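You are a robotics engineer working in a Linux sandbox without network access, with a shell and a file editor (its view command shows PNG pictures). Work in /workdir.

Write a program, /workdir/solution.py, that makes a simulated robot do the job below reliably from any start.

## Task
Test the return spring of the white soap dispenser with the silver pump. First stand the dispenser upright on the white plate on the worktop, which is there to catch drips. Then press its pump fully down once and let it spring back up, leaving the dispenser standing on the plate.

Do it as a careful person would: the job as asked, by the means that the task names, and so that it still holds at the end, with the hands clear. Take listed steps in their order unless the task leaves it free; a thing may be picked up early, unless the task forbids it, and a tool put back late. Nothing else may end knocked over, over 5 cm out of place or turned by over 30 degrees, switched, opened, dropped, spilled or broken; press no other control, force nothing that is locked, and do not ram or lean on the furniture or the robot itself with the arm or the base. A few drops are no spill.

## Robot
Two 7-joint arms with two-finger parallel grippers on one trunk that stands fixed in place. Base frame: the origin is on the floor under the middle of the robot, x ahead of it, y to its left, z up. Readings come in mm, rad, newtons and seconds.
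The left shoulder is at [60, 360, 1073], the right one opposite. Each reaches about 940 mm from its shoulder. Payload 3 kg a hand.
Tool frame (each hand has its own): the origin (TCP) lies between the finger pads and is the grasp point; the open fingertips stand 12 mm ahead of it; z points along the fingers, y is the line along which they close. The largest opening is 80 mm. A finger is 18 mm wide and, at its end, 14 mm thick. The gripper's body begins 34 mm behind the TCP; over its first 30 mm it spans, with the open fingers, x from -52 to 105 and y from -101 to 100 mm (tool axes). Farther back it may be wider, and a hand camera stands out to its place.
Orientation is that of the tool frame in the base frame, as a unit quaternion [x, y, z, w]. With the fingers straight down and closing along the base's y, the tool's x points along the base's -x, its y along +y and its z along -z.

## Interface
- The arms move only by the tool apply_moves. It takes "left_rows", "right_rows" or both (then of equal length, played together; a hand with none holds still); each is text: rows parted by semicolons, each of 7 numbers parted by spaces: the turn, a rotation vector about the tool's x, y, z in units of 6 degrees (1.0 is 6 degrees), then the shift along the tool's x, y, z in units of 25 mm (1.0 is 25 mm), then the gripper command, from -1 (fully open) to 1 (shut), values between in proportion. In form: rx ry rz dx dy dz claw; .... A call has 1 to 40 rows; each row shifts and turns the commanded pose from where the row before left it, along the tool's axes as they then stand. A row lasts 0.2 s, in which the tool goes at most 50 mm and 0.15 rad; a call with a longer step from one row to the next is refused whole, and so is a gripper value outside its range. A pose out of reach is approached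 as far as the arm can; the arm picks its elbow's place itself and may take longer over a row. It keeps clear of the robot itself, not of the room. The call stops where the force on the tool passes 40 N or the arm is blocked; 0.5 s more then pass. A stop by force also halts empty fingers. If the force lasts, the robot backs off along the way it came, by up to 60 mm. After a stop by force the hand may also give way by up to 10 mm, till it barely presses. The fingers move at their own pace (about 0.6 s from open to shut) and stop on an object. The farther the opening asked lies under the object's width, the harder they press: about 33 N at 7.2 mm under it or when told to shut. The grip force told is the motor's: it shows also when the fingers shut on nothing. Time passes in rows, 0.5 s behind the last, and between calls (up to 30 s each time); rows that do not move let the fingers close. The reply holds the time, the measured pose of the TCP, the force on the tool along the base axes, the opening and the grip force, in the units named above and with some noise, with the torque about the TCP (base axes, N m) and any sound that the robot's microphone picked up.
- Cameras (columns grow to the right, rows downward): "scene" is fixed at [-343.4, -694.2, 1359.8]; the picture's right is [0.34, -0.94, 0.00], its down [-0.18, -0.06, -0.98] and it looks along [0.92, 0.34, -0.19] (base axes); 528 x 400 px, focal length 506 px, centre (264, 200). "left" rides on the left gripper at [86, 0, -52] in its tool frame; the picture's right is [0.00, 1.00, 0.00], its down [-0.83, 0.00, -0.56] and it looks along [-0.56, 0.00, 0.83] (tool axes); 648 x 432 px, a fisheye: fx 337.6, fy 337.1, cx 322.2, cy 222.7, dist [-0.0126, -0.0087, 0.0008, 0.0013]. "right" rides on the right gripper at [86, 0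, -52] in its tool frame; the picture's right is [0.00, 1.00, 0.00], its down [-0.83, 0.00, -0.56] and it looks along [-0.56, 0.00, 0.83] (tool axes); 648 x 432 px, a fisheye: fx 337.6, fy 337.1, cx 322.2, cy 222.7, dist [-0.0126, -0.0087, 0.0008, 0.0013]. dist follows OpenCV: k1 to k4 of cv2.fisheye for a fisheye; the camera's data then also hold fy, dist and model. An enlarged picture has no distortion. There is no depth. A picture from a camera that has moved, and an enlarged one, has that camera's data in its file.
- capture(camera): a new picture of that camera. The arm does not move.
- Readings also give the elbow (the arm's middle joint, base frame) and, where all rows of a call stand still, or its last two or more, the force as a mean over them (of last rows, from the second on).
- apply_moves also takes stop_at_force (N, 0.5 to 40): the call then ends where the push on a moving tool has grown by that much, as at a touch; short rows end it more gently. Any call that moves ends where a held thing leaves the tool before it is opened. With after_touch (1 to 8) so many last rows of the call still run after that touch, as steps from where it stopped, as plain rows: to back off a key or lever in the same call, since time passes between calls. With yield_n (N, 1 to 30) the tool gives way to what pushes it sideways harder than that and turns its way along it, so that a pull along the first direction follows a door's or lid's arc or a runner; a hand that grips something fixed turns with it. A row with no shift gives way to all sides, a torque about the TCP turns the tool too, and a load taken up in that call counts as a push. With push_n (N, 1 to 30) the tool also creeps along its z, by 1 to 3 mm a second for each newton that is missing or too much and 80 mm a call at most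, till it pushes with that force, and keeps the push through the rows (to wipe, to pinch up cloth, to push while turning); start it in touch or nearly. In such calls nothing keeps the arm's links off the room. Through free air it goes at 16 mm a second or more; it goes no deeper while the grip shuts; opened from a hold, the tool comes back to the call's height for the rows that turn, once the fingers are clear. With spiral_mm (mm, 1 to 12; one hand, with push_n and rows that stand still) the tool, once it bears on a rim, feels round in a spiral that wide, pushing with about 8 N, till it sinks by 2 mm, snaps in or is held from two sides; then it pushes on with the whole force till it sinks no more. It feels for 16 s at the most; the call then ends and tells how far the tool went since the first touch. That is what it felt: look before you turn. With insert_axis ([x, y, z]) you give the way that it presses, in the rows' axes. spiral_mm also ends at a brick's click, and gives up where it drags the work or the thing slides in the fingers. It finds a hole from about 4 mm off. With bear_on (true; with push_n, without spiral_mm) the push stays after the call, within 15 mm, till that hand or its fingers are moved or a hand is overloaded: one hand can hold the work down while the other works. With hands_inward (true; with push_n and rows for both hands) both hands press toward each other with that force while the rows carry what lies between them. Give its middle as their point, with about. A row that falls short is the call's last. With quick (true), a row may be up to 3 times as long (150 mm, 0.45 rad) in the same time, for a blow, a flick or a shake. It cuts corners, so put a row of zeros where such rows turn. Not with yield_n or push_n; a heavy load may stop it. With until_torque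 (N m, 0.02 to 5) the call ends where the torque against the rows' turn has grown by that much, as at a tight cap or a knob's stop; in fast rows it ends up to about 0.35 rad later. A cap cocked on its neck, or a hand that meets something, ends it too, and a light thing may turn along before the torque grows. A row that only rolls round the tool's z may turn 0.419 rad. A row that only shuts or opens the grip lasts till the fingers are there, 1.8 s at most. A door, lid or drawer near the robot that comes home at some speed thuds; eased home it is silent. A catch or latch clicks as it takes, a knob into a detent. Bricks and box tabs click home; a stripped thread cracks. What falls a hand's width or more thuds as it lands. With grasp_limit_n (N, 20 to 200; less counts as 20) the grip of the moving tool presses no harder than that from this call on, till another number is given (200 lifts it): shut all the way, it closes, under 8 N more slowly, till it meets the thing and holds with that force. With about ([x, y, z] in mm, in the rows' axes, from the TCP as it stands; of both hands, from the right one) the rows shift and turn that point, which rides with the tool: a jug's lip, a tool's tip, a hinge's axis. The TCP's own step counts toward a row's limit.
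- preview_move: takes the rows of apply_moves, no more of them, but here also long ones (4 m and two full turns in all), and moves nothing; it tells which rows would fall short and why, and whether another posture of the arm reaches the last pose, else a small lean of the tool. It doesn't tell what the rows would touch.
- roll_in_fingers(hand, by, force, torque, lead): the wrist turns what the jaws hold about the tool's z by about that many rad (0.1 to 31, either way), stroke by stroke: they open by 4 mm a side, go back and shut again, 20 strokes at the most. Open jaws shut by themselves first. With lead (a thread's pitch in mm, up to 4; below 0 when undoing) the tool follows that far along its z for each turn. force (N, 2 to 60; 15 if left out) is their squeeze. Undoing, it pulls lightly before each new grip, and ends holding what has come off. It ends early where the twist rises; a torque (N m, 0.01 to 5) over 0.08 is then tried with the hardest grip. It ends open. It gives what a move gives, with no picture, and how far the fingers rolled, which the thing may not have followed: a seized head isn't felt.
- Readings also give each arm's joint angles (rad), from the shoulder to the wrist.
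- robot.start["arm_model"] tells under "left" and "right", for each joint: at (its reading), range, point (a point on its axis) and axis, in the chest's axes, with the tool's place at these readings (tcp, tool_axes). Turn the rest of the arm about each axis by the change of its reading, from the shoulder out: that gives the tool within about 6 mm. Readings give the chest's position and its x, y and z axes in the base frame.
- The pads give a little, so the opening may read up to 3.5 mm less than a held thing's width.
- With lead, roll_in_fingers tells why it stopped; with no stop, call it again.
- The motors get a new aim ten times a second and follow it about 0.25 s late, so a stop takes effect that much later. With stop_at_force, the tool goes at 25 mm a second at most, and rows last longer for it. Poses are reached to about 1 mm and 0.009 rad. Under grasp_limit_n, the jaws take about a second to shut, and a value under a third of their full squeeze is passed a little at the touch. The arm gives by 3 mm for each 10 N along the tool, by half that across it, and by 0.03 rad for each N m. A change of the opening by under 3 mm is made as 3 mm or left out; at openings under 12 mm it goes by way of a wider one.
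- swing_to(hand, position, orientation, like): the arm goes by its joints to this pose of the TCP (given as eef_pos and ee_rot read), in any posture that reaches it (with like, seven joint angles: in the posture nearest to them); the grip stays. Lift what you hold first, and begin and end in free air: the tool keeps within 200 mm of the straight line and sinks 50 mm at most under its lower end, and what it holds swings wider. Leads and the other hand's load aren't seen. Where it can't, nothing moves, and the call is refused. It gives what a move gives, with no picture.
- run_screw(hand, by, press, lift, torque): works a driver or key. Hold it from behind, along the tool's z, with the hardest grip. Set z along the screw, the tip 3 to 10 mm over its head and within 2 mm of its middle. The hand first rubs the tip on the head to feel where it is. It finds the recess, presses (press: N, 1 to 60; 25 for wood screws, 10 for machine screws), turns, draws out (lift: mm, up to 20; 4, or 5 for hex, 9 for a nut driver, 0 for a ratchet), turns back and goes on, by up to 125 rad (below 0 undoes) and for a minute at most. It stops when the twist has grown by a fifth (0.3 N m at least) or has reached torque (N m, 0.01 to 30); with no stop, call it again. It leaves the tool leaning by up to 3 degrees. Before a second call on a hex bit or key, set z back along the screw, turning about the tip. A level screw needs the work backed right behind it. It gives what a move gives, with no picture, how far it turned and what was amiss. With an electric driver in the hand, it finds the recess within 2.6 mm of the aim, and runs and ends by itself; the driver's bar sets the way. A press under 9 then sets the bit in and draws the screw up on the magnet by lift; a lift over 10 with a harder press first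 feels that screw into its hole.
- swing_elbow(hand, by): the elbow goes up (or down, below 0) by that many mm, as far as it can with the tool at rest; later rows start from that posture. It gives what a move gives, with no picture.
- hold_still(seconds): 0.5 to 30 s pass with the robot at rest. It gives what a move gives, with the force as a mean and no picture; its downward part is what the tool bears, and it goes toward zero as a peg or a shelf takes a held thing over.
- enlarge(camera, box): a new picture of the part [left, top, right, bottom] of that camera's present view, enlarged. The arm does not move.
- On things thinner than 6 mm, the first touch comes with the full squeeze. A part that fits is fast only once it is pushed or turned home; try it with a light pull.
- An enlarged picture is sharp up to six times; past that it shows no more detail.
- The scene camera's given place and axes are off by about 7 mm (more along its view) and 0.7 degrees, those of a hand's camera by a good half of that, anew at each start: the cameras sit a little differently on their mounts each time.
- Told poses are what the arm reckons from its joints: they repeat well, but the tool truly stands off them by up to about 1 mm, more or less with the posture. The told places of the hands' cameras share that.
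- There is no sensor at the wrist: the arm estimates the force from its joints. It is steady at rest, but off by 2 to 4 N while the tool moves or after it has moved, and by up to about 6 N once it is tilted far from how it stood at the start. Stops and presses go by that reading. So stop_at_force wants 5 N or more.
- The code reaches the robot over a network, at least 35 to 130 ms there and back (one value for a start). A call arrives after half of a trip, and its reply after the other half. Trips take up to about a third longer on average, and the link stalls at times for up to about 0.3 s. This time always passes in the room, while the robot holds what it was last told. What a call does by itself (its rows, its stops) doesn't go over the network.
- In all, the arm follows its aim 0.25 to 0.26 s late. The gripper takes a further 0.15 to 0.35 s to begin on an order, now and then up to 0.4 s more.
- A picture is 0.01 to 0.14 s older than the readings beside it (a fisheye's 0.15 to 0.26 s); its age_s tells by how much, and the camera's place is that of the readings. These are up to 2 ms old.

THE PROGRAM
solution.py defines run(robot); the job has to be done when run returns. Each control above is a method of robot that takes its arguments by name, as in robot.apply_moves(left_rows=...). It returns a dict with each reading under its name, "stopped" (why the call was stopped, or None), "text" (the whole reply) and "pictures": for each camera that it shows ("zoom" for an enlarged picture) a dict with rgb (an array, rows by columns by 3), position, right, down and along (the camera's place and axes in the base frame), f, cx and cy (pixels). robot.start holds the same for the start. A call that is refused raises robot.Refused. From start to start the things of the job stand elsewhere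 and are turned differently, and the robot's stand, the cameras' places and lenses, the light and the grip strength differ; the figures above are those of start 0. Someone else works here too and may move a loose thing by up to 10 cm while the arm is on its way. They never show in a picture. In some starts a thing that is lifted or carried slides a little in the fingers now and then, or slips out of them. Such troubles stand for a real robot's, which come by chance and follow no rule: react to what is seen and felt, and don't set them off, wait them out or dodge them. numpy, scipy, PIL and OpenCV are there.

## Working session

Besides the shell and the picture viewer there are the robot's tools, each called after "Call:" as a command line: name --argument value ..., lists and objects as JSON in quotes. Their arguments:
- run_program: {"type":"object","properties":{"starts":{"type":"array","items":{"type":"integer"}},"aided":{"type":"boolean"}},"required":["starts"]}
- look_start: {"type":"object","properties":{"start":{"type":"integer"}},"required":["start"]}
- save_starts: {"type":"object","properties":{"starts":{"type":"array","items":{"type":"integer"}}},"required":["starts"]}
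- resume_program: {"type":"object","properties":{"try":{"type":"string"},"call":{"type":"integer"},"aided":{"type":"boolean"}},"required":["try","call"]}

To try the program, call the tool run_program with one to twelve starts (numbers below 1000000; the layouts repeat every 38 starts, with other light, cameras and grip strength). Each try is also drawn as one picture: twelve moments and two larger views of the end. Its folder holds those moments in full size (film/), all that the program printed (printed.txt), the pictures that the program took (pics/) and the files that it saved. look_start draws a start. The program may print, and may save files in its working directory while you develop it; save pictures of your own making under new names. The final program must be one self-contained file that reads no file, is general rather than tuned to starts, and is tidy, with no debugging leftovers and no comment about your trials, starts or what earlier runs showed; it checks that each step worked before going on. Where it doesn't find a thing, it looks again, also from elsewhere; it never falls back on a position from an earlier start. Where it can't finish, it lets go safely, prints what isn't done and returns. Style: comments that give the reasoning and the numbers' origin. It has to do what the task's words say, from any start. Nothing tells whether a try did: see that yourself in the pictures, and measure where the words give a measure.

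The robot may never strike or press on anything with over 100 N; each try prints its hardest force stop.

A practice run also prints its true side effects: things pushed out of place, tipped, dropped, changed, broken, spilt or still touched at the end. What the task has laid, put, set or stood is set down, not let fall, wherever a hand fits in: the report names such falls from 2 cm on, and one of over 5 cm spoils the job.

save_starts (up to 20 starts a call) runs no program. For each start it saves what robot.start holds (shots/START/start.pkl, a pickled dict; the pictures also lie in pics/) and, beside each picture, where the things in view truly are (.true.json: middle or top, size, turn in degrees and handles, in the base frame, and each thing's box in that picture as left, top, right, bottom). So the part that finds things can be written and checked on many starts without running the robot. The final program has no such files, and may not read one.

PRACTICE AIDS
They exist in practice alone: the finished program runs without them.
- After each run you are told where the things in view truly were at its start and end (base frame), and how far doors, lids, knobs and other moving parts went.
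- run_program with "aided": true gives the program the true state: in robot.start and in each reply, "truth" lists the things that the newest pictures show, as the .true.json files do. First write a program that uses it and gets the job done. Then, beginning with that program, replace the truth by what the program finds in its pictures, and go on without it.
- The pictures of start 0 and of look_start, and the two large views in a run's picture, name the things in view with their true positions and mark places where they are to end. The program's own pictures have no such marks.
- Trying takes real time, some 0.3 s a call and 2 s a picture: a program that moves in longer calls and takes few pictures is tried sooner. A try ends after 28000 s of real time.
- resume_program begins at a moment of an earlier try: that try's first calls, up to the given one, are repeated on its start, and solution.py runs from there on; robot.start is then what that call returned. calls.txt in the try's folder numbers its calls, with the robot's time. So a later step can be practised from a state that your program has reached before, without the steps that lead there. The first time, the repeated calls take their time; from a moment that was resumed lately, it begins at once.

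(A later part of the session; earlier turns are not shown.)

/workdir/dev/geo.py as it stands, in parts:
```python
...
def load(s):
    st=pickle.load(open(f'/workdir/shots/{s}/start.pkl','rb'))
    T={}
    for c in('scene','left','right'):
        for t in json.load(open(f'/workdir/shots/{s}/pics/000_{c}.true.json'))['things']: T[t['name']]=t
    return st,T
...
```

```bash
cd /workdir; mkdir -p src; cat > src/a_head.py <<'E'
"""Stand the soap dispenser on the plate, then press its pump fully down once.

Units are mm, rad, N and s, in the robot's base frame unless "kitchen" is said.
"""
import cv2
import numpy as np
from scipy.optimize import least_squares
from scipy.spatial.transform import Rotation

UP = np.array([0.0, 0.0, 1.0])
SHOULDER = {"left": np.array([60.0, 360.0, 1073.0]), "right": np.array([60.0, -360.0, 1073.0])}
OPEN, SHUT = -1.0, 1.0

WORKTOP, HOB_TOP = 910.0, 916.0
HOB_WIDTH, HOB_DEPTH = 590.0, 510.0
PLATE_RADIUS, PLATE_RIM, PLATE_WELL = 94.0, 928.0, 920.0

BODY_HALF, BODY_HEIGHT, BODY_ROUND = 36.0, 112.0, 8.0
HEAD_TOP, STROKE = 166.0, 13.0

GRIP_TILT = np.radians(33.0)
GRIP_BACK, GRIP_HEIGHT = 17.0, 90.0
APPROACH = 70.0
CARRY_Z = 940.0


class Trouble(Exception):
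    """Something that keeps the job from going on."""


def unit(angle):
    return np.array([np.cos(angle), np.sin(angle), 0.0])


def wrap(angle):
    return (angle + np.pi) % (2 * np.pi) - np.pi
E
cat > src/c_room.py <<'E'


# ---------------------------------------------------------------- the room

class Kitchen:
    """The kitchen's frame: origin at the middle of the hob's front edge, u to the wall, v left."""

    SOLIDS = np.array([
        (-92, 600, -2000, 656, 0, HOB_TOP),      # worktop with the hob
        (-2000, 0, -2000, -617, 0, WORKTOP),     # its other leg, with the sink
        (505, 900, -2000, 2000, 0, 2500),        # back wall
        (175, 600, 330, 660, 1355, 2500),        # wall cupboards and their handles
        (135, 175, 370, 400, 1395, 1600),
        (175, 600, -2000, -297, 1355, 2500),
        (135, 175, -370, -340, 1395, 1600),
        (60, 600, -300, 330, 1635, 2500),        # hood
        (-80, 600, 665, 1300, 0, 1800),          # fridge
        (285, 600, 410, 620, 0, 1165),           # kettle
        (330, 600, -470, -170, 0, 1240),         # oven gloves and utensil pot
        (285, 600, -560, -310, 0, 928),          # the board under the pot
        (410, 600, -900, -560, 0, 1200),         # boards leaning on the wall
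        (130, 600, -1400, -850, 0, 1120),        # toaster
    ], float)

    def __init__(self, origin, angle):
        self.origin = np.array([origin[0], origin[1], 0.0])
        self.angle = angle
        self.axes = np.array([unit(angle), unit(angle + np.pi / 2), UP])

    def to_base(self, points):
        return self.origin + np.asarray(points, float) @ self.axes

    def from_base(self, points):
        return (np.asarray(points, float) - self.origin) @ self.axes.T

    def distance(self, points):
        """How far each point lies from the nearest solid."""
        p = self.from_base(points)[..., None, :]
        out = np.maximum(np.maximum(self.SOLIDS[:, 0::2] - p, p - self.SOLIDS[:, 1::2]), 0)
        return np.linalg.norm(out, axis=-1).min(-1)

    def route(self, start, end):
        """Corners of a way over the worktop that passes behind the hob's keys."""
        a, b = self.from_base(start), self.from_base(end)
        line = np.linspace(a, b, 40)
        corners = []
        if np.any((line[:, 0] < 110) & (line[:, 1] > -275) & (line[:, 1] < 215)):
            corners = [self.to_base((115, v, 0)) for v in (-280, 220)
                       if min(a[1], b[1]) < v < max(a[1], b[1])]
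        if b[1] < a[1]:
            corners.reverse()
        return np.array([start, *corners, end])[:, :2]


# ---------------------------------------------------------------- hand poses

def tool_axes(pose):
    """Rotation matrices of poses (x, y, z, heading, tilt, roll)."""
    pose = np.asarray(pose, float)
    angles = np.stack([pose[..., 3], pose[..., 5], pose[..., 4] + np.pi / 2], -1)
    return Rotation.from_euler("ZXY", angles.reshape(-1, 3)).as_matrix().reshape(*pose.shape[:-1], 3, 3)


def pose_from(position, axes, near_heading):
    heading, roll, pitch = Rotation.from_matrix(axes).as_euler("ZXY")
    heading = near_heading + wrap(heading - near_heading)
    return np.array([*position, heading, wrap(pitch - np.pi / 2), roll])


def pose_by(foot, heading, back, height, tilt):
    return np.array([*(np.asarray(foot) - back * unit(heading) + height * UP), heading, tilt, 0.0])


def grip_pose(foot, heading):
    return pose_by(foot, heading, GRIP_BACK, GRIP_HEIGHT, GRIP_TILT)


def backed(pose, distance):
    out = np.array(pose)
    out[:3] -= distance * tool_axes(pose)[:, 2]
    return out


def stand_off(foot, heading):
    return pose_by(foot, heading, 85.0, 215.0, np.radians(62))


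def bearing(side, point):
    d = np.asarray(point)[..., :2] - SHOULDER[side][:2]
    return np.arctan2(d[..., 1], d[..., 0])


def within_wrist_range(side, point, heading):
    middle = bearing(side, point) - np.radians(25)
    return middle + wrap(heading - middle)


def sample(path, step=40.0, turn=0.15):
    out = [np.asarray(path[0], float)]
    for end in path[1:]:
        start = out[-1]
        n = max(np.linalg.norm(end[:3] - start[:3]) / step, np.linalg.norm(end[3:] - start[3:]) / turn)
        out.extend(np.linspace(start, end, max(1, int(np.ceil(n))) + 1)[1:])
    return np.array(out)


HAND_BALLS = np.array(
    [(0, y, z, 26) for y in (-80, -40, 0, 40, 80) for z in (-55, -90)]
    + [(0, -46, -5, 18), (0, 46, -5, 18), (95, 0, -68, 20), (-40, 0, -64, 25),
       (0, 0, -135, 60), (0, 0, -200, 50), (0, 0, -245, 50)], float)


def strain(side, poses, kitchen):
    """For each pose, how badly it suits the arm: 0 is easy, infinite is out of the question."""
    axes = tool_axes(poses)
    centre = poses[:, :3] - 200 * axes[:, :, 2]
    to_shoulder = SHOULDER[side] - centre
    along = np.sum(to_shoulder * axes[:, :, 2], 1)
    across = to_shoulder - along[:, None] * axes[:, :, 2]
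    wide = np.linalg.norm(across, axis=1)
    nearest, farthest = np.hypot(along, wide - 88), np.hypot(along, wide + 88)
    inward = across / np.maximum(wide, 1e-6)[:, None]
    sideways = np.cross(axes[:, :, 2], inward)
    wrists = np.stack([centre + 88 * (np.cos(a) * inward + np.sin(a) * sideways)
                       for a in np.radians([-70, 0, 70])], 1)
    balls = poses[:, None, :3] + np.einsum("nij,kj->nki", axes, HAND_BALLS[:, :3])
    gap = np.minimum((kitchen.distance(balls) - HAND_BALLS[:, 3]).min(1),
                     kitchen.distance(wrists).min(1) - 62)
    twist = np.abs(poses[:, 3] - bearing(side, poses) + np.radians(25))
    cost = (np.maximum(nearest - 640, 0) / 50) ** 2 + (np.maximum(430 - farthest, 0) / 100) ** 2 \
        + (np.maximum(twist - 1.3, 0) / 1.0) ** 2 + (np.maximum(30 - gap, 0) / 20) ** 2
    return np.where((nearest > 716) | (farthest < 230) | (gap < 8), np.inf, cost)
E
cat > src/d_hand.py <<'E'


# ---------------------------------------------------------------- moving

class Link:
    """The robot, and the newest readings that it sent."""

    def __init__(self, robot):
        self.robot = robot
        self.readings = dict(robot.start)

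    def call(self, control, **arguments):
        reply = getattr(self.robot, control)(**arguments)
        self.readings.update(reply)
        return reply


class Hand:
    def __init__(self, link, side):
        self.link, self.side = link, side
        self.claw = OPEN
        self.heading = 0.0
        self.holding = False

    def read(self, name):
        return np.asarray(self.link.readings[f"{self.side}_{name}"], float)

    @property
    def pose(self):
        return pose_from(self.read("eef_pos"), Rotation.from_quat(self.read("ee_rot")).as_matrix(),
                         self.heading)

    def rows(self, poses):
        axes = tool_axes(poses)
        back = axes[:-1].transpose(0, 2, 1)
        turns = Rotation.from_matrix(back @ axes[1:]).as_rotvec() / np.radians(6)
        shifts = np.einsum("nij,nj->ni", back, np.diff(poses[:, :3], axis=0)) / 25
        return [" ".join(f"{x:.4f}" for x in (*turn, *shift, self.claw))
                for turn, shift in zip(turns, shifts)]

    def still(self, count):
        return [f"0 0 0 0 0 0 {self.claw}"] * count

    def send(self, rows, **options):
        return self.link.call("apply_moves", **{f"{self.side}_rows": ";".join(rows)}, **options)

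    def can_follow(self, path):
        """Whether the arm, from where it is, could go through these poses."""
        for scale in (1, 1.5, 2, 3, 5, 10):
            poses = sample([self.pose, *path], 50 * scale, 0.15 * scale)
            if len(poses) <= 41:
                break
        try:
            reply = self.link.robot.preview_move(**{f"{self.side}_rows": ";".join(self.rows(poses))})
        except self.link.robot.Refused:
            return False
        self.why = reply["text"]
        return "fall short" not in reply["text"]

    def go(self, *path, step=35.0, turn=0.12, **options):
        """Go through the poses; None if the hand got there, else why not."""
        poses = sample([self.pose, *path], step, turn)
        for first in range(0, len(poses) - 1, 37):
            part = poses[first:first + 38]
            reply = self.send(self.rows(part) + self.still(2), **options)
            self.heading = part[np.argmin(np.linalg.norm(part[:, :3] - self.read("eef_pos"), axis=1)
                                          - 1e-3 * np.arange(len(part))), 3]
            if reply["stopped"]:
                return reply["stopped"]
            off = self.pose - part[-1]
            if np.linalg.norm(off[:3]) > 8 or np.abs(off[3:]).max() > 0.06:
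                return "fell short"
        return None

    def set_claw(self, claw):
        self.claw = claw
        self.send(self.still(6))

    def force(self):
        self.link.call("hold_still", seconds=0.5)
        return self.read("mean force")
E
cat > src/e_plan.py <<'E'


# ---------------------------------------------------------------- planning

class Carry:
    """One hand taking the dispenser from one foot point to another."""

    def __init__(self, side, kitchen, start, start_heading, end, end_heading):
        self.side, self.start, self.end = side, start, end
        self.start_heading, self.end_heading = start_heading, end_heading
        corners = kitchen.route(start, end)
        gone = np.r_[0, np.cumsum(np.linalg.norm(np.diff(corners, axis=0), axis=1) + 1e-3)]
        self.way = [grip_pose((*xy, CARRY_Z), start_heading + share * (end_heading - start_heading))
                    for xy, share in zip(corners, gone / gone[-1])]
        take, leave = grip_pose(start, start_heading), grip_pose(end, end_heading)
        self.path = [stand_off(start, start_heading), backed(take, APPROACH), take, *self.way,
                     leave, backed(leave, APPROACH), stand_off(end, end_heading)]
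        costs = strain(side, sample(self.path, 60, 0.3), kitchen)
        self.cost = costs.max() + 0.3 * costs.mean() + 0.1 * abs(end_heading - start_heading)

    def __repr__(self):
        return (f"{self.side} {np.round(self.start)} {np.degrees(self.start_heading):.0f} -> "
                f"{np.round(self.end)} {np.degrees(self.end_heading):.0f} cost {self.cost:.2f}")


def end_strain(side, kitchen, foot, heading):
    grip = grip_pose(foot, heading)
    return strain(side, np.array([grip, backed(grip, APPROACH), stand_off(foot, heading)]), kitchen).max()


def usable(side, kitchen, foot, headings):
    headings = within_wrist_range(side, foot, np.asarray(headings))
    return [h for h in headings if np.isfinite(end_strain(side, kitchen, foot, h))]


def faces(spout):
    return spout + np.radians([0, 90, -90])


ANY_HEADING = np.radians(np.arange(0, 360, 15))


def carries(side, kitchen, start, spout, end):
    options = [Carry(side, kitchen, start, a, end, b)
               for a in usable(side, kitchen, start, faces(spout))
               for b in usable(side, kitchen, end, ANY_HEADING)]
    return sorted((c for c in options if np.isfinite(c.cost)), key=lambda c: c.cost)


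RELAY_COST = 2.0


def plans(kitchen, foot, spout, goal):
    """First carries of all ways to the goal, the easiest first."""
    found = [(c.cost, c) for side in SHOULDER for c in carries(side, kitchen, foot, spout, goal)]
    spots = [kitchen.to_base((135, v, HOB_TOP)) for v in (-220, -110, 0, 110)] \
        + [kitchen.to_base((u, -365, WORKTOP)) for u in (0, 100)]
    for spot in spots:
        if min(np.linalg.norm((spot - p)[:2]) for p in (foot, goal)) < 40:
            continue
        for second in SHOULDER:
            ends = usable(second, kitchen, goal, ANY_HEADING)
            if not ends:
                continue
            last = min(end_strain(second, kitchen, goal, h) for h in ends)
            first = "left" if second == "right" else "right"
            for c in carries(first, kitchen, foot, spout, spot):
                turned = spout + c.end_heading - c.start_heading
                regrip = min(end_strain(second, kitchen, spot, h)
                             for h in within_wrist_range(second, spot, faces(turned)))
                found.append((c.cost + max(regrip, last) + RELAY_COST, c))
    return [c for cost, c in sorted(found, key=lambda f: f[0]) if np.isfinite(cost)]
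E
cat > dev/plantest.py <<'E'
import sys,time; sys.path.insert(0,'/workdir/dev')
from geo import load,Kframe
exec(''.join(open(f'/workdir/src/{f}.py').read() for f in('a_head','b_eyes','c_room','e_plan')))
for s in range(28):
    st,T=load(s)
    t=time.time()
    K=find_kitchen([View(st['pictures'][c]) for c in ('left','right')]); t1=time.time()
    D=np.array([*T['soap dispenser']['centre'][:2],910.]);P=np.array([*T['side plate']['centre'][:2],920.]);sp=np.radians(T['soap dispenser']['yaw']-90)
    pl=plans(K,D,sp,P)
    print(s,K.origin[:2].round(),round(np.degrees(K.angle),1),'key',K.from_base(T['front left ring key']['centre'])[:2].round() if 'front left ring key' in T else None,'D',K.from_base(D)[:2].round(),'P',K.from_base(P)[:2].round(),len(pl),pl[0] if pl else None,'%.1f %.1f'%(t1-t,time.time()-t1))
E
cat > src/b_eyes.py <<'E'


# ---------------------------------------------------------------- pictures

class View:
    """A picture with its camera."""

    def __init__(self, picture, shift=(0.0, 0.0, 0.0)):
        self.rgb = np.asarray(picture["rgb"], np.float32)
        self.position = np.asarray(picture["position"], float) + shift
        self.axes = np.array([picture["right"], picture["down"], picture["along"]], float)
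        self.focal = np.array([picture["f"], picture.get("fy", picture["f"])], float)
        self.centre = np.array([picture["cx"], picture["cy"]], float)
        self.dist = picture["dist"] if picture.get("model") == "fisheye" else None
        self.size = np.array(self.rgb.shape[1::-1])

    def project(self, points):
        p = (np.asarray(points, float) - self.position) @ self.axes.T
        if self.dist is None:
            return p[..., :2] / np.maximum(p[..., 2:], 1e-3) * self.focal + self.centre
        r = np.hypot(p[..., 0], p[..., 1]) + 1e-9
        t = np.arctan2(r, p[..., 2])
        bent = t * np.polyval([*self.dist[::-1], 1.0], t * t)
        return p[..., :2] * (bent / r)[..., None] * self.focal + self.centre

    def sees(self, pixels):
        ok = np.all((pixels > 2) & (pixels < self.size - 3), axis=-1)
        if self.dist is not None:
            ok &= np.linalg.norm((pixels - self.centre) / self.focal, axis=-1) < 1.0
        return ok

    @staticmethod
    def read(image, pixels):
        flat = np.clip(pixels, -1e4, 1e4).reshape(-1, 2).astype(np.float32)
        padded = np.zeros((-len(flat) % 1024 + len(flat), 2), np.float32)
        padded[:len(flat)] = flat
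        values = cv2.remap(image, padded.reshape(-1, 1024, 2), None, cv2.INTER_LINEAR,
                           borderMode=cv2.BORDER_REPLICATE)
        return values.reshape(len(padded), -1)[:len(flat)].reshape(*pixels.shape[:-1], *image.shape[2:])


def find_kitchen(views):
    """The kitchen's frame, from the black hob in its light worktop; None if it isn't seen."""
    along = np.linspace(-0.47, 0.47, 30) * HOB_WIDTH
    deep = np.linspace(15, 280, 12)
    edge = np.array([(0, v, HOB_TOP) for v in along]
                    + [(u, s * HOB_WIDTH / 2, HOB_TOP) for s in (1, -1) for u in deep])
    out = np.array([(-1, 0, 0)] * 30 + [(0, s, 0) for s in (1, -1) for _ in deep], float)
    lights = []
    for view in views:
        grey = cv2.GaussianBlur(view.rgb.mean(2), (0, 0), 1.0)
        lights.append(np.clip(grey / np.percentile(grey, 85), 0.2, 0.6) / 0.4 - 0.5)

    def contrast(guesses, reach):
        c, s = np.cos(guesses[:, 2:]), np.sin(guesses[:, 2:])
        total = 0
        for view, light in zip(views, lights):
            values = []
            for p in (edge + reach * out, edge - reach * out):
                pixels = view.project(np.stack([guesses[:, :1] + c * p[:, 0] - s * p[:, 1],
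                                                guesses[:, 1:2] + s * p[:, 0] + c * p[:, 1],
                                                0 * c + p[:, 2]], -1))
                values.append(np.where(view.sees(pixels), view.read(light, pixels), np.nan))
            total = total + np.nan_to_num(values[0] - values[1]).mean(1)
        return total / len(views)

    best = np.array([600.0, 0.0, 0.0])
    for spans, counts, reach in (((350, 600, 1.2), (15, 25, 21), 40), ((50, 50, 0.12), (7, 7, 7), 15),
                                 ((16, 16, 0.04), (9, 9, 9), 4), ((4, 4, 0.01), (5, 5, 5), 2)):
        grid = np.meshgrid(*[np.linspace(-s, s, n) for s, n in zip(spans, counts)])
        guesses = best + np.stack(grid, -1).reshape(-1, 3)
        best = guesses[np.argmax(contrast(guesses, reach))]
    return Kitchen(best[:2], best[2]) if contrast(best[None], 12)[0] > 0.5 else None
E
python3 dev/plantest.py
```

```text
0 [ 619. -175.] 0.3 key [ 42. 126.] D [  78. -545.] P [ 87. 475.] 28 right [ 699. -719.  910.] -97 -> [703. 301. 920.] 45 cost 1.47 0.4 0.3
1 [ 525. -129.] 0.0 key [ 35. 131.] D [ 140. -475.] P [ 12. 491.] 52 right [ 665. -604.  910.] -9 -> [537. 362. 920.] 30 cost 0.26 0.3 0.3
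2 [533. 346.] 45.3 key [ 39. 134.] D [ -48. -376.] P [ 74. 534.] 21 left [767.  47. 910.] -17 -> [206. 774. 920.] 120 cost 0.34 0.3 0.2
3 [537. 281.] 45.3 key [ 31. 133.] D [ -17. -380.] P [133. 483.] 25 left [795.   2. 910.] -27 -> [288. 716. 920.] 105 cost 0.42 0.3 0.2
4 [ 575. -183.] 0.6 key None D [ 163. -582.] P [141. 406.] 41 right [ 743. -764.  910.] -14 -> [712. 224. 920.] 30 cost 0.27 0.3 0.3
5 [535. 281.] 45.0 key [ 32. 132.] D [ -34. -456.] P [ 35. 558.] 26 left [834. -65. 910.] 10 -> [166. 701. 920.] 120 cost 1.60 0.3 0.2
6 [ 573. -179.] -0.3 key [ 37. 132.] D [ 106. -550.] P [ 68. 509.] 74 right [ 676. -730.  910.] 10 -> [643. 329. 920.] 45 cost 0.60 0.3 0.4
7 [ 617. -177.] -0.3 key None D [ 124. -500.] P [ 47. 528.] 53 right [ 738. -678.  910.] 30 -> [666. 350. 920.] 45 cost 1.81 0.3 0.4
8 [ 579. -181.] 0.0 key [ 31. 133.] D [ 145. -480.] P [ 94. 388.] 82 right [ 724. -661.  910.] 28 -> [673. 207. 920.] 30 cost 0.20 0.3 0.4
9 [533. 287.] 45.3 key [ 30. 126.] D [  77. -420.] P [ 77. 386.] 10 left [886.  46. 910.] -10 -> [313. 614. 920.] 105 cost 0.48 0.3 0.1
10 [521. 281.] 44.7 key [ 42. 121.] D [ 186. -357.] P [ 66. 565.] 6 left [904. 158. 910.] -51 -> [170. 729. 920.] 120 cost 1.07 0.3 0.1
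11 [495. 317.] 44.7 key None D [ -21. -538.] P [ 17. 520.] 56 left [859. -81. 910.] -24 -> [142. 698. 920.] 135 cost 1.19 0.3 0.2
12 [567. 325.] 45.6 key [ 31. 123.] D [  79. -401.] P [ 88. 513.] 8 left [908. 100. 910.] -9 -> [262. 747. 920.] 105 cost 0.50 0.3 0.1
13 [ 521. -129.] -0.3 key [ 39. 132.] D [  93. -358.] P [110. 586.] 38 right [ 612. -488.  910.] 62 -> [656. -20. 916.] 15 cost 0.53 0.3 0.2
14 [ 627. -183.] -0.3 key None D [ 159. -436.] P [ 34. 409.] 33 right [ 784. -620.  910.] -69 -> [663. 225. 920.] 15 cost 0.34 0.3 0.2
15 [ 629. -175.] 0.3 key [ 32. 127.] D [  56. -546.] P [  6. 444.] 22 right [ 687. -721.  910.] 50 -> [632. 269. 920.] 45 cost 0.75 0.3 0.3
16 [ 521. -175.] 0.0 key [ 39. 127.] D [ -14. -446.] P [ -5. 425.] 105 right [ 507. -621.  910.] -6 -> [516. 250. 920.] 0 cost 0.10 0.3 0.4
17 [ 625. -235.] -0.3 key None D [ 161. -427.] P [  2. 378.] 22 right [ 784. -663.  910.] 16 -> [629. 143. 920.] 15 cost 0.19 0.3 0.3
18 [ 621. -177.] 0.0 key None D [  -4. -584.] P [105. 502.] 40 right [ 617. -761.  910.] -116 -> [756. -67. 916.] -45 cost 0.31 0.3 0.4
19 [ 569. -227.] -0.6 key None D [ 129. -451.] P [ -7. 406.] 79 right [ 693. -680.  910.] -20 -> [566. 179. 920.] -15 cost 0.20 0.2 0.4
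20 [531. 281.] 45.0 key [ 35. 129.] D [  95. -404.] P [ 85. 457.] 8 left [884.  62. 910.] -20 -> [269. 664. 920.] 120 cost 0.50 0.2 0.1
21 [ 521. -181.] 0.3 key None D [ 141. -484.] P [ 68. 497.] 38 right [ 664. -665.  910.] 73 -> [586. 316. 920.] 75 cost 2.63 0.3 0.3
22 [ 525. -129.] 0.0 key [ 35. 131.] D [ 200. -362.] P [144. 576.] 45 right [ 725. -491.  910.] 7 -> [660. -19. 916.] -0 cost 0.20 0.3 0.3
23 [ 623. -231.] 0.3 key None D [ 116. -430.] P [ 38. 457.] 20 right [ 741. -661.  910.] 33 -> [658. 226. 920.] 30 cost 0.22 0.3 0.3
24 [ 527. -233.] 0.0 key [ 33. 135.] D [  -2. -378.] P [133. 440.] 79 right [ 525. -611.  910.] -120 -> [660. 207. 920.] 0 cost 0.40 0.3 0.4
25 [ 577. -179.] 0.0 key [ 33. 131.] D [  62. -517.] P [131. 552.] 33 right [ 639. -696.  910.] -90 -> [ 712. -179.  916.] -60 cost 0.24 0.3 0.2
26 [ 519. -231.] 0.3 key None D [  31. -434.] P [ 98. 429.] 85 right [ 552. -665.  910.] -21 -> [615. 198. 920.] 0 cost 0.23 0.3 0.5
27 [ 523. -125.] -0.3 key None D [  55. -400.] P [ 28. 423.] 102 right [ 576. -526.  910.] -38 -> [553. 298. 920.] 15 cost 0.28 0.3 0.4
```

```bash
cd /workdir; cat > dev/aided_job.py <<'E'


import pickle
class Recorder:
    def __init__(s, robot):
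        s.r=robot; s.start=robot.start; s.Refused=robot.Refused; s.log=[]; s.T={}; s.n=0; s.tag='start'; s.last=dict(robot.start); s.note(robot.start,'start',{})
    def note(s,rep,name,kw):
        for t in rep.get('truth',[]): s.T[t['name']]=t
        s.last.update({k:v for k,v in rep.items() if k not in('pictures','truth','text')})
        if rep.get('pictures'):
            s.log.append(dict(tag=s.tag,n=s.n,pictures=rep['pictures'],truth=dict(s.T),read=dict(s.last)))
        if name in('apply_moves','hold_still'):
            side='left' if 'left_rows' in kw else 'right' if 'right_rows' in kw else s.side
            s.side=side; d=s.T.get('soap dispenser',{});p=s.T.get('side plate',{})
            print(s.n,s.tag,rep['time'],side[0],rep[side+'_eef_pos'],'F',rep[side+'_contact_force'],'gap',rep[side+'_finger_gap'],rep[side+'_finger_force'],'el',[round(x) for x in rep[side+'_elbow']],'| D',d.get('centre'),d.get('yaw'),d.get('tilt'),'P',p.get('centre'),'pump',s.T.get('soap pump',{}).get('now'),rep['stopped'] or '',rep.get('sound',''))
    def __getattr__(s,name):
        def f(**kw):
            s.n+=1; rep=getattr(s.r,name)(**kw); s.note(rep,name,kw); return rep
        return f

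def survey_pose(side, point):
    heading = bearing(side, point)
    reach = np.clip(np.linalg.norm((point - SHOULDER[side])[:2]) - 150, 290, 690)
    return np.array([*(SHOULDER[side] + reach * unit(heading))[:2], 1250, heading, np.pi / 2, 0])
def park_pose(side):
    heading = np.radians(10 if side == "left" else -10)
    return np.array([*(SHOULDER[side] + 270 * unit(heading))[:2], 1270, heading, np.pi / 2, 0])

def run(robot):
    robot=Recorder(robot)
    try: job(robot)
    finally: pickle.dump(robot.log,open('log.pkl','wb'))

def job(robot):
    link=Link(robot); hands={s:Hand(link,s) for s in SHOULDER}
    K=find_kitchen([View(robot.start['pictures'][c]) for c in ('left','right')])
    def D():
        t=robot.T['soap dispenser']; return np.array([*t['centre'][:2],t['centre'][2]-64]),np.radians(t['yaw']-90)
    def P(): return np.array([*robot.T['side plate']['centre'][:2],920.])
    def look(h,tag,point=None):
        robot.tag=tag; r=link.call('capture',camera=h.side)
        if point is not None:
            v=View(r['pictures'][h.side]); c=v.project(point); w=min(200,337*130/np.linalg.norm(point-v.position))
            link.call('enlarge',camera=h.side,box=[int(max(0,c[0]-w)),int(max(0,c[1]-w)),int(min(648,c[0]+w)),int(min(432,c[1]+w))])
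    def must(x):
        if x: print('FAILED',x); raise Trouble(x)
    robot.tag='survey'
    for side,v in (('left',490),('right',-470)):
        h=hands[side]; p=h.pose; u=K.from_base(p[:3])[0]; path=[]
        if u>-30: p[:3]-=(u+30)*K.axes[0]; path.append(p)
        must(h.go(*path,survey_pose(side,K.to_base((70,v,WORKTOP)))))
    look(hands['left'],'survey_plate',P()); look(hands['right'],'survey_disp',D()[0]+[0,0,90])
    for leg in range(6):
        foot,spout=D()
        if np.linalg.norm((foot-P())[:2])<20: break
        options=plans(K,foot,spout,P()); c=None
        for o in options[:30]:
            other=hands['left' if o.side=='right' else 'right']; robot.tag='park'
            if np.linalg.norm(other.pose[:3]-park_pose(other.side)[:3])>10: must(other.go(park_pose(other.side)))
            if hands[o.side].can_follow(o.path): c=o; break
            print('no',o,hands[o.side].why[:200])
        print('PLAN',c); h=hands[c.side]
        robot.tag='to_standoff'; must(h.go(c.path[0])); look(h,'standoff',foot+[0,0,90])
        if np.linalg.norm(D()[0]-foot)>3: print('MOVED'); continue
        robot.tag='to_pre'; must(h.go(c.path[1],step=20)); look(h,'pre')
        if np.linalg.norm(D()[0]-foot)>3: print('MOVED'); h.go(c.path[0]); continue
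        robot.tag='in'; must(h.go(c.path[2],step=5,stop_at_force=8)); look(h,'ingrip')
        if np.linalg.norm(D()[0]-foot)>3: print('MOVED'); h.go(c.path[1],c.path[0]); continue
        robot.tag='shut'; h.set_claw(SHUT); h.force(); look(h,'shut')
        robot.tag='lift'; why=h.go(c.way[0],step=8); h.force(); look(h,'lifted')
        pts=sample(c.way,150,9)
        for p in pts[1:]:
            if why: break
            robot.tag='carry'; why=h.go(p,step=22,turn=.08); look(h,'carry')
        if why:
            print('STOP',why); print(link.readings['text']); h.force(); look(h,'lost'); link.call('capture',camera='scene'); h.set_claw(OPEN); p=h.pose; h.go(backed(p,70)); look(h,'lost_back'); q=backed(p,70); q[2]+=100; q[4]=1.1; h.go(q); look(h,'lost_up')
            if robot.T['soap dispenser']['tilt']>3: return
            continue
        robot.tag='lower'; leave=c.path[-3].copy(); leave[2]-=10
        h.go(leave,step=3,stop_at_force=7); h.force(); look(h,'down')
        robot.tag='open'; h.set_claw(OPEN); look(h,'opened')
        robot.tag='out'; must(h.go(backed(h.pose,APPROACH),step=10)); look(h,'out'); must(h.go(c.path[-1])); look(h,'after',c.end+[0,0,90])
    robot.tag='topress'
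    must(hands['right'].go(park_pose('right'))); h=hands['left']
    foot,_=D()
    opts=[]
    for tilt in (90,75,60):
        for hd in within_wrist_range('left',foot,ANY_HEADING):
            lk=pose_by(foot,hd,20,HEAD_TOP+70,np.radians(tilt)); pr=pose_by(foot,hd,0,HEAD_TOP+12,np.radians(tilt))
            opts.append((strain('left',np.array([lk,pr]),K).max()+(90-tilt)/60+.2*abs(hd-bearing('left',foot)),lk,pr))
    opts.sort(key=lambda o:o[0]); cost,lk,pr=opts[0]; print('PRESS',cost,pr.round(2))
    must(h.go(lk)); look(h,'prepress',foot+[0,0,110])
    h.set_claw(SHUT); hover=pr.copy(); hover[2]+=10; must(h.go(hover,step=10)); f0=h.force(); look(h,'hover')
    robot.tag='press'
    down=tool_axes(hover).T@(-UP)*2/25
    for i in range(22):
        r=h.send(['0 0 0 %.4f %.4f %.4f 1'%tuple(down)]+h.still(3))
        if r['stopped'] or h.read('contact_force')[2]-f0[2]>34: break
    look(h,'pressed')
    robot.tag='release'; must(h.go(hover,step=5)); look(h,'released'); must(h.go(lk)); h.set_claw(OPEN); look(h,'final',foot+[0,0,110])
E
cat src/a_head.py src/b_eyes.py src/c_room.py src/d_hand.py src/e_plan.py dev/aided_job.py > solution.py
```

```text
(no output)
```

Call:
run_program --starts '[1,2]' --aided true

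```text
start 1: the program ran to its end; ended at 39 s after 33 calls; force stops 0; side effects: soap tipped; picture: runs/006_start1/film.png
truly, at the start (base frame, mm): soap dispenser middle [665.0, -604.0, 974.0], turned -9.0 degrees; side plate middle [537.0, 362.0, 919.0], turned 171.0 degrees; soap pump middle [663.0, -616.0, 1067.0], slid to -0.0 (shut 0.0, open 13.0); front left ring key middle [560.0, 2.0, 916.0], slid to -0.0 (shut 0.0, open 2.0); front right ring key middle [560.0, -48.0, 916.0], slid to -0.0 (shut 0.0, open 2.0); back left ring key middle [560.0, -98.0, 916.0], slid to -0.0 (shut 0.0, open 2.0); back right ring key middle [560.0, -148.0, 916.0], slid to -0.0 (shut 0.0, open 2.0); hob minus key middle [560.0, -228.0, 916.0], slid to -0.0 (shut 0.0, open 2.0); hob power key middle [560.0, -328.0, 916.0], slid to -0.0 (shut 0.0, open 2.0)
truly, at the end (base frame, mm): soap dispenser middle [639.0, -429.0, 952.0], turned 20.0 degrees; side plate middle [537.0, 362.0, 919.0], turned 171.0 degrees; soap pump middle [607.0, -343.0, 971.0], slid to -0.0 (shut 0.0, open 13.0); hob power key middle [560.0, -328.0, 916.0], slid to -0.0 (shut 0.0, open 2.0); hob plus key middle [560.0, -268.0, 916.0], slid to -0.0 (shut 0.0, open 2.0); hob minus key middle [560.0, -228.0, 916.0], slid to -0.0 (shut 0.0, open 2.0); turner middle [912.0, -488.0, 1073.0], turned -175.0 degrees; slotted spoon middle [910.0, -510.0, 1071.0], turned -161.0 degrees; wooden spoon middle [903.0, -499.0, 1076.0], turned -93.0 degrees; back right ring key middle [560.0, -148.0, 916.0], slid to -0.0 (shut 0.0, open 2.0); pasta server middle [930.0, -544.0, 1065.0], turned -157.0 degrees; back left ring key middle [560.0, -98.0, 916.0], slid to -0.0 (shut 0.0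, open 2.0); wooden spatula middle [944.0, -546.0, 1072.0], turned -128.0 degrees; oven temperature dial middle [442.0, -296.0, 783.0], turned to 0.0 degrees (shut 0.0, open 250.0); cutlery drawer middle [657.0, -572.0, 793.0], slid to 0.0 (shut 0.0, open 404.0); utensil pot middle [940.0, -512.0, 1013.0], turned -90.0 degrees
truly, parts that move: soap pump slides from 0 (shut) to 13 (open) mm: -0 at the start, -0 to -0 on the way, -0 at the end; front left ring key slides from 0 (shut) to 2 (open) mm: -0 at the start, -0 to -0 on the way, -0 at the end; front right ring key slides from 0 (shut) to 2 (open) mm: -0 at the start, -0 to -0 on the way, -0 at the end; back left ring key slides from 0 (shut) to 2 (open) mm: -0 at the start, -0 to -0 on the way, -0 at the end; back right ring key slides from 0 (shut) to 2 (open) mm: -0 at the start, -0 to -0 on the way, -0 at the end; hob minus key slides from 0 (shut) to 2 (open) mm: -0 at the start, -0 to -0 on the way, -0 at the end; hob power key slides from 0 (shut) to 2 (open) mm: -0 at the start, -0 to -0 on the way, -0 at the end; hob plus key slides from 0 (shut) to 2 (open) mm: -0 at the start, -0 to -0 on the way, -0 at the end
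 421, 1333] | D [665.0, -604.0, 974.0] -9.0 0 P [537.0, 362.0, 919.0] pump -0.0  
PLAN right [ 665. -604.  910.] -9 -> [537. 362. 920.] 30 cost 0.26
9 to_standoff 10.4 r [582.3, -591.3, 1125.3] F [-0.5, 0.0, -0.4] gap 80.0 0.1 el [79, -385, 1398] | D [665.0, -604.0, 974.0] -9.0 0 P [537.0, 362.0, 919.0] pump -0.0  
12 to_pre 13.0 r [589.6, -592.5, 1038.1] F [-1.3, -0.5, 0.5] gap 80.0 0.0 el [137, -389, 1389] | D [665.0, -604.0, 974.0] -9.0 0 P [537.0, 362.0, 919.0] pump -0.0  
14 in 17.2 r [647.9, -601.9, 1000.2] F [-0.6, 0.1, 0.4] gap 80.0 0.0 el [214, -363, 1361] | D [665.0, -604.0, 974.0] -9.0 0 P [537.0, 362.0, 919.0] pump -0.0  
16 shut 19.6 r [647.8, -601.7, 1000.2] F [0.3, -0.2, 0.3] gap 72.0 24.2 el [214, -363, 1361] | D [665.0, -604.0, 974.0] -9.0 0 P [537.0, 362.0, 919.0] pump -0.0  
17 shut 20.7 r [647.7, -601.7, 1000.2] F [-1.4, 0.5, 0.6] gap 72.0 24.1 el [214, -363, 1361] | D [665.0, -604.0, 974.0] -9.0 0 P [537.0, 362.0, 919.0] pump -0.0  
19 lift 23.4 r [648.4, -601.0, 1031.1] F [0.1, -1.0, 1.6] gap 72.0 24.2 el [197, -368, 1369] | D [665.0, -603.0, 974.0] -8.0 0 P [537.0, 362.0, 919.0] pump -0.0  
20 lift 24.6 r [648.3, -601.0, 1031.1] F [0.2, -1.6, 1.9] gap 72.0 23.9 el [197, -368, 1369] | D [665.0, -603.0, 974.0] -8.0 0 P [537.0, 362.0, 919.0] pump -0.0  
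22 carry 26.8 r [635.5, -505.5, 1030.9] F [-0.2, -4.4, 5.3] gap 72.0 24.2 el [164, -363, 1382] | D [652.0, -506.0, 974.0] -4.0 0 P [537.0, 362.0, 919.0] pump -0.0  
24 carry 29.0 r [622.7, -409.3, 1027.7] F [0.4, -0.3, -0.1] gap 0.0 19.1 el [145, -362, 1388] | D [639.0, -430.0, 952.0] 18.0 86 P [537.0, 362.0, 919.0] pump -0.0 stopped in row 6 (right hand): the held thing left the tool; the commanded pose is now the measured one 
STOP stopped in row 6 (right hand): the held thing left the tool; the commanded pose is now the measured one
taken
26 carry 30.3 r [622.8, -409.5, 1027.9] F [0.3, 0.0, 0.1] gap 0.0 18.0 el [145, -363, 1388] | D [639.0, -430.0, 952.0] 18.0 86 P [537.0, 362.0, 919.0] pump -0.0  
29 lost 33.2 r [622.8, -409.5, 1027.9] F [0.5, -0.3, 0.3] gap 79.8 0.0 el [145, -363, 1388] | D [639.0, -430.0, 952.0] 18.0 86 P [537.0, 362.0, 919.0] pump -0.0  
30 lost 35.0 r [563.5, -408.7, 1065.6] F [0.0, -0.2, -1.1] gap 79.8 0.1 el [73, -368, 1399] | D [639.0, -429.0, 952.0] 20.0 86 P [537.0, 362.0, 919.0] pump -0.0  
32 lost_back 38.9 r [564.6, -407.5, 1166.6] F [-0.8, -0.5, -1.7] gap 79.8 0.1 el [54, -189, 1351] | D [639.0, -429.0, 952.0] 20.0 86 P [537.0, 362.0, 919.0] pump -0.0

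start 2: the program crashed; ended at 96 s after 78 calls; force stops 0; side effects: soap pump is still touched; picture: runs/006_start2/film.png
truly, at the start (base frame, mm): soap dispenser middle [767.0, 47.0, 974.0], turned 73.0 degrees; side plate middle [206.0, 774.0, 919.0], turned 45.0 degrees; soap pump middle [779.0, 44.0, 1067.0], slid to -0.0 (shut 0.0, open 13.0); front left ring key middle [465.0, 468.0, 916.0], slid to -0.0 (shut 0.0, open 2.0); front right ring key middle [501.0, 433.0, 916.0], slid to -0.0 (shut 0.0, open 2.0); back left ring key middle [536.0, 397.0, 916.0], slid to -0.0 (shut 0.0, open 2.0)
truly, at the end (base frame, mm): soap dispenser middle [206.0, 774.0, 981.0], turned -150.0 degrees; side plate middle [206.0, 774.0, 919.0], turned 45.0 degrees; soap pump middle [200.0, 784.0, 1069.0], slid to 4.8 (shut 0.0, open 13.0); kettle drawer middle [287.0, 784.0, 793.0], slid to 0.0 (shut 0.0, open 404.0); kettle lid middle [445.0, 969.0, 1138.0], turned to -0.0 degrees (shut 0.0, open 80.0); glass kettle middle [426.0, 994.0, 1032.0], turned -53.0 degrees; kettle base middle [444.0, 970.0, 918.0], turned -53.0 degrees; kettle switch middle [381.0, 1054.0, 937.0], turned to -0.0 degrees (shut 0.0, open 14.0); microwave cord middle [408.0, 1124.0, 1147.0]; microwave plug middle [544.0, 1042.0, 1070.0], turned -45.0 degrees; fridge door middle [-159.0, 1007.0, 1019.0], turned to 0.0 degrees (shut 0.0, open 112.0); kettle cord middle [580.0, 956.0, 944.0]; kettle plug middle [592.0, 994.0, 1070.0], turned -45.0 degrees
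truly, parts that move: soap pump slides from 0 (shut) to 13 (open) mm: -0 at the start, -0 to 13 on the way, 4.8 at the end; front left ring key slides from 0 (shut) to 2 (open) mm: -0 at the start, -0 to -0 on the way, -0 at the end; front right ring key slides from 0 (shut) to 2 (open) mm: -0 at the start, -0 to -0 on the way, -0 at the end; back left ring key slides from 0 (shut) to 2 (open) mm: -0 at the start, -0 to -0 on the way, -0 at the end; kettle lid turns from 0 (shut) to 80 (open) degrees: -0 at the start, -0 to -0 on the way, -0 at the end; hob power key slides from 0 (shut) to 2 (open) mm: -0 at the start, -0 to -0 on the way, -0 at the end; hob plus key slides from 0 (shut) to 2 (open) mm: -0 at the start, -0 to -0 on the way, -0 at the end; hob minus key slides from 0 (shut) to 2 (open) mm: -0 at the start, -0 to -0 on the way, -0 at the end
 F [-0.9, 0.7, 10.5] gap 0.0 28.6 el [-212, 534, 1119] | D [206.0, 774.0, 981.0] -150.0 0 P [206.0, 774.0, 919.0] pump 7.2  
68 press 83.6 l [206.4, 773.4, 1087.8] F [-1.9, 0.4, 13.1] gap 0.0 28.3 el [-213, 534, 1119] | D [206.0, 774.0, 981.0] -150.0 0 P [206.0, 774.0, 919.0] pump 8.8  
69 press 84.9 l [206.5, 773.4, 1086.6] F [-2.1, 0.6, 14.6] gap 0.0 28.8 el [-213, 534, 1118] | D [206.0, 774.0, 981.0] -150.0 0 P [206.0, 774.0, 919.0] pump 10.1  
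70 press 86.3 l [206.4, 773.5, 1085.6] F [-1.7, 2.0, 15.9] gap 0.0 29.2 el [-213, 534, 1118] | D [206.0, 774.0, 981.0] -150.0 0 P [206.0, 774.0, 919.0] pump 11.0  
71 press 87.6 l [206.5, 773.5, 1084.4] F [-0.7, 1.6, 17.6] gap 0.0 28.9 el [-213, 533, 1117] | D [206.0, 774.0, 981.0] -150.0 0 P [206.0, 774.0, 919.0] pump 12.2  
72 press 89.0 l [206.4, 773.4, 1083.5] F [-0.5, 2.0, 20.6] gap 0.0 28.4 el [-214, 533, 1117] | D [206.0, 774.0, 981.0] -150.0 0 P [206.0, 774.0, 919.0] pump 13.0  
73 press 90.4 l [206.4, 773.4, 1083.4] F [-0.3, 2.3, 25.0] gap 0.0 28.7 el [-214, 533, 1116] | D [206.0, 774.0, 981.0] -150.0 0 P [206.0, 774.0, 919.0] pump 13.0  
74 press 91.7 l [206.4, 773.4, 1083.4] F [0.3, 0.2, 29.6] gap 0.0 28.5 el [-214, 533, 1116] | D [206.0, 774.0, 981.0] -150.0 0 P [206.0, 774.0, 919.0] pump 13.0  
75 press 93.1 l [206.3, 773.4, 1083.3] F [-1.2, 2.5, 34.4] gap 0.0 29.0 el [-216, 528, 1124] | D [206.0, 774.0, 981.0] -150.0 0 P [206.0, 774.0, 919.0] pump 13.0  
76 press 94.4 l [206.3, 773.4, 1083.3] F [-0.6, 0.3, 39.1] gap 0.0 28.9 el [-216, 528, 1124] | D [206.0, 774.0, 981.0] -150.0 0 P [206.0, 774.0, 919.0] pump 13.0  
78 release 96.4 l [206.5, 773.4, 1092.0] F [0.4, -3.0, 7.0] gap 0.0 28.8 el [-213, 529, 1132] | D [206.0, 774.0, 981.0] -150.0 0 P [206.0, 774.0, 919.0] pump 4.8  
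FAILED fell short
Traceback (most recent call last):
  File "solution.py", line 425, in run
    try: job(robot)
         ~~~^^^^^^^
  File "solution.py", line 494, in job
    robot.tag='release'; must(h.go(hover,step=5)); look(h,'released'); must(h.go(lk)); h.set_claw(OPEN); look(h,'final',foot+[0,0,110])
                         ~~~~^^^^^^^^^^^^^^^^^^^^
  File "solution.py", line 440, in must
    if x: print('FAILED',x); raise Trouble(x)
                             ^^^^^^^^^^^^^^^^
<run_path>.Trouble: fell short
```

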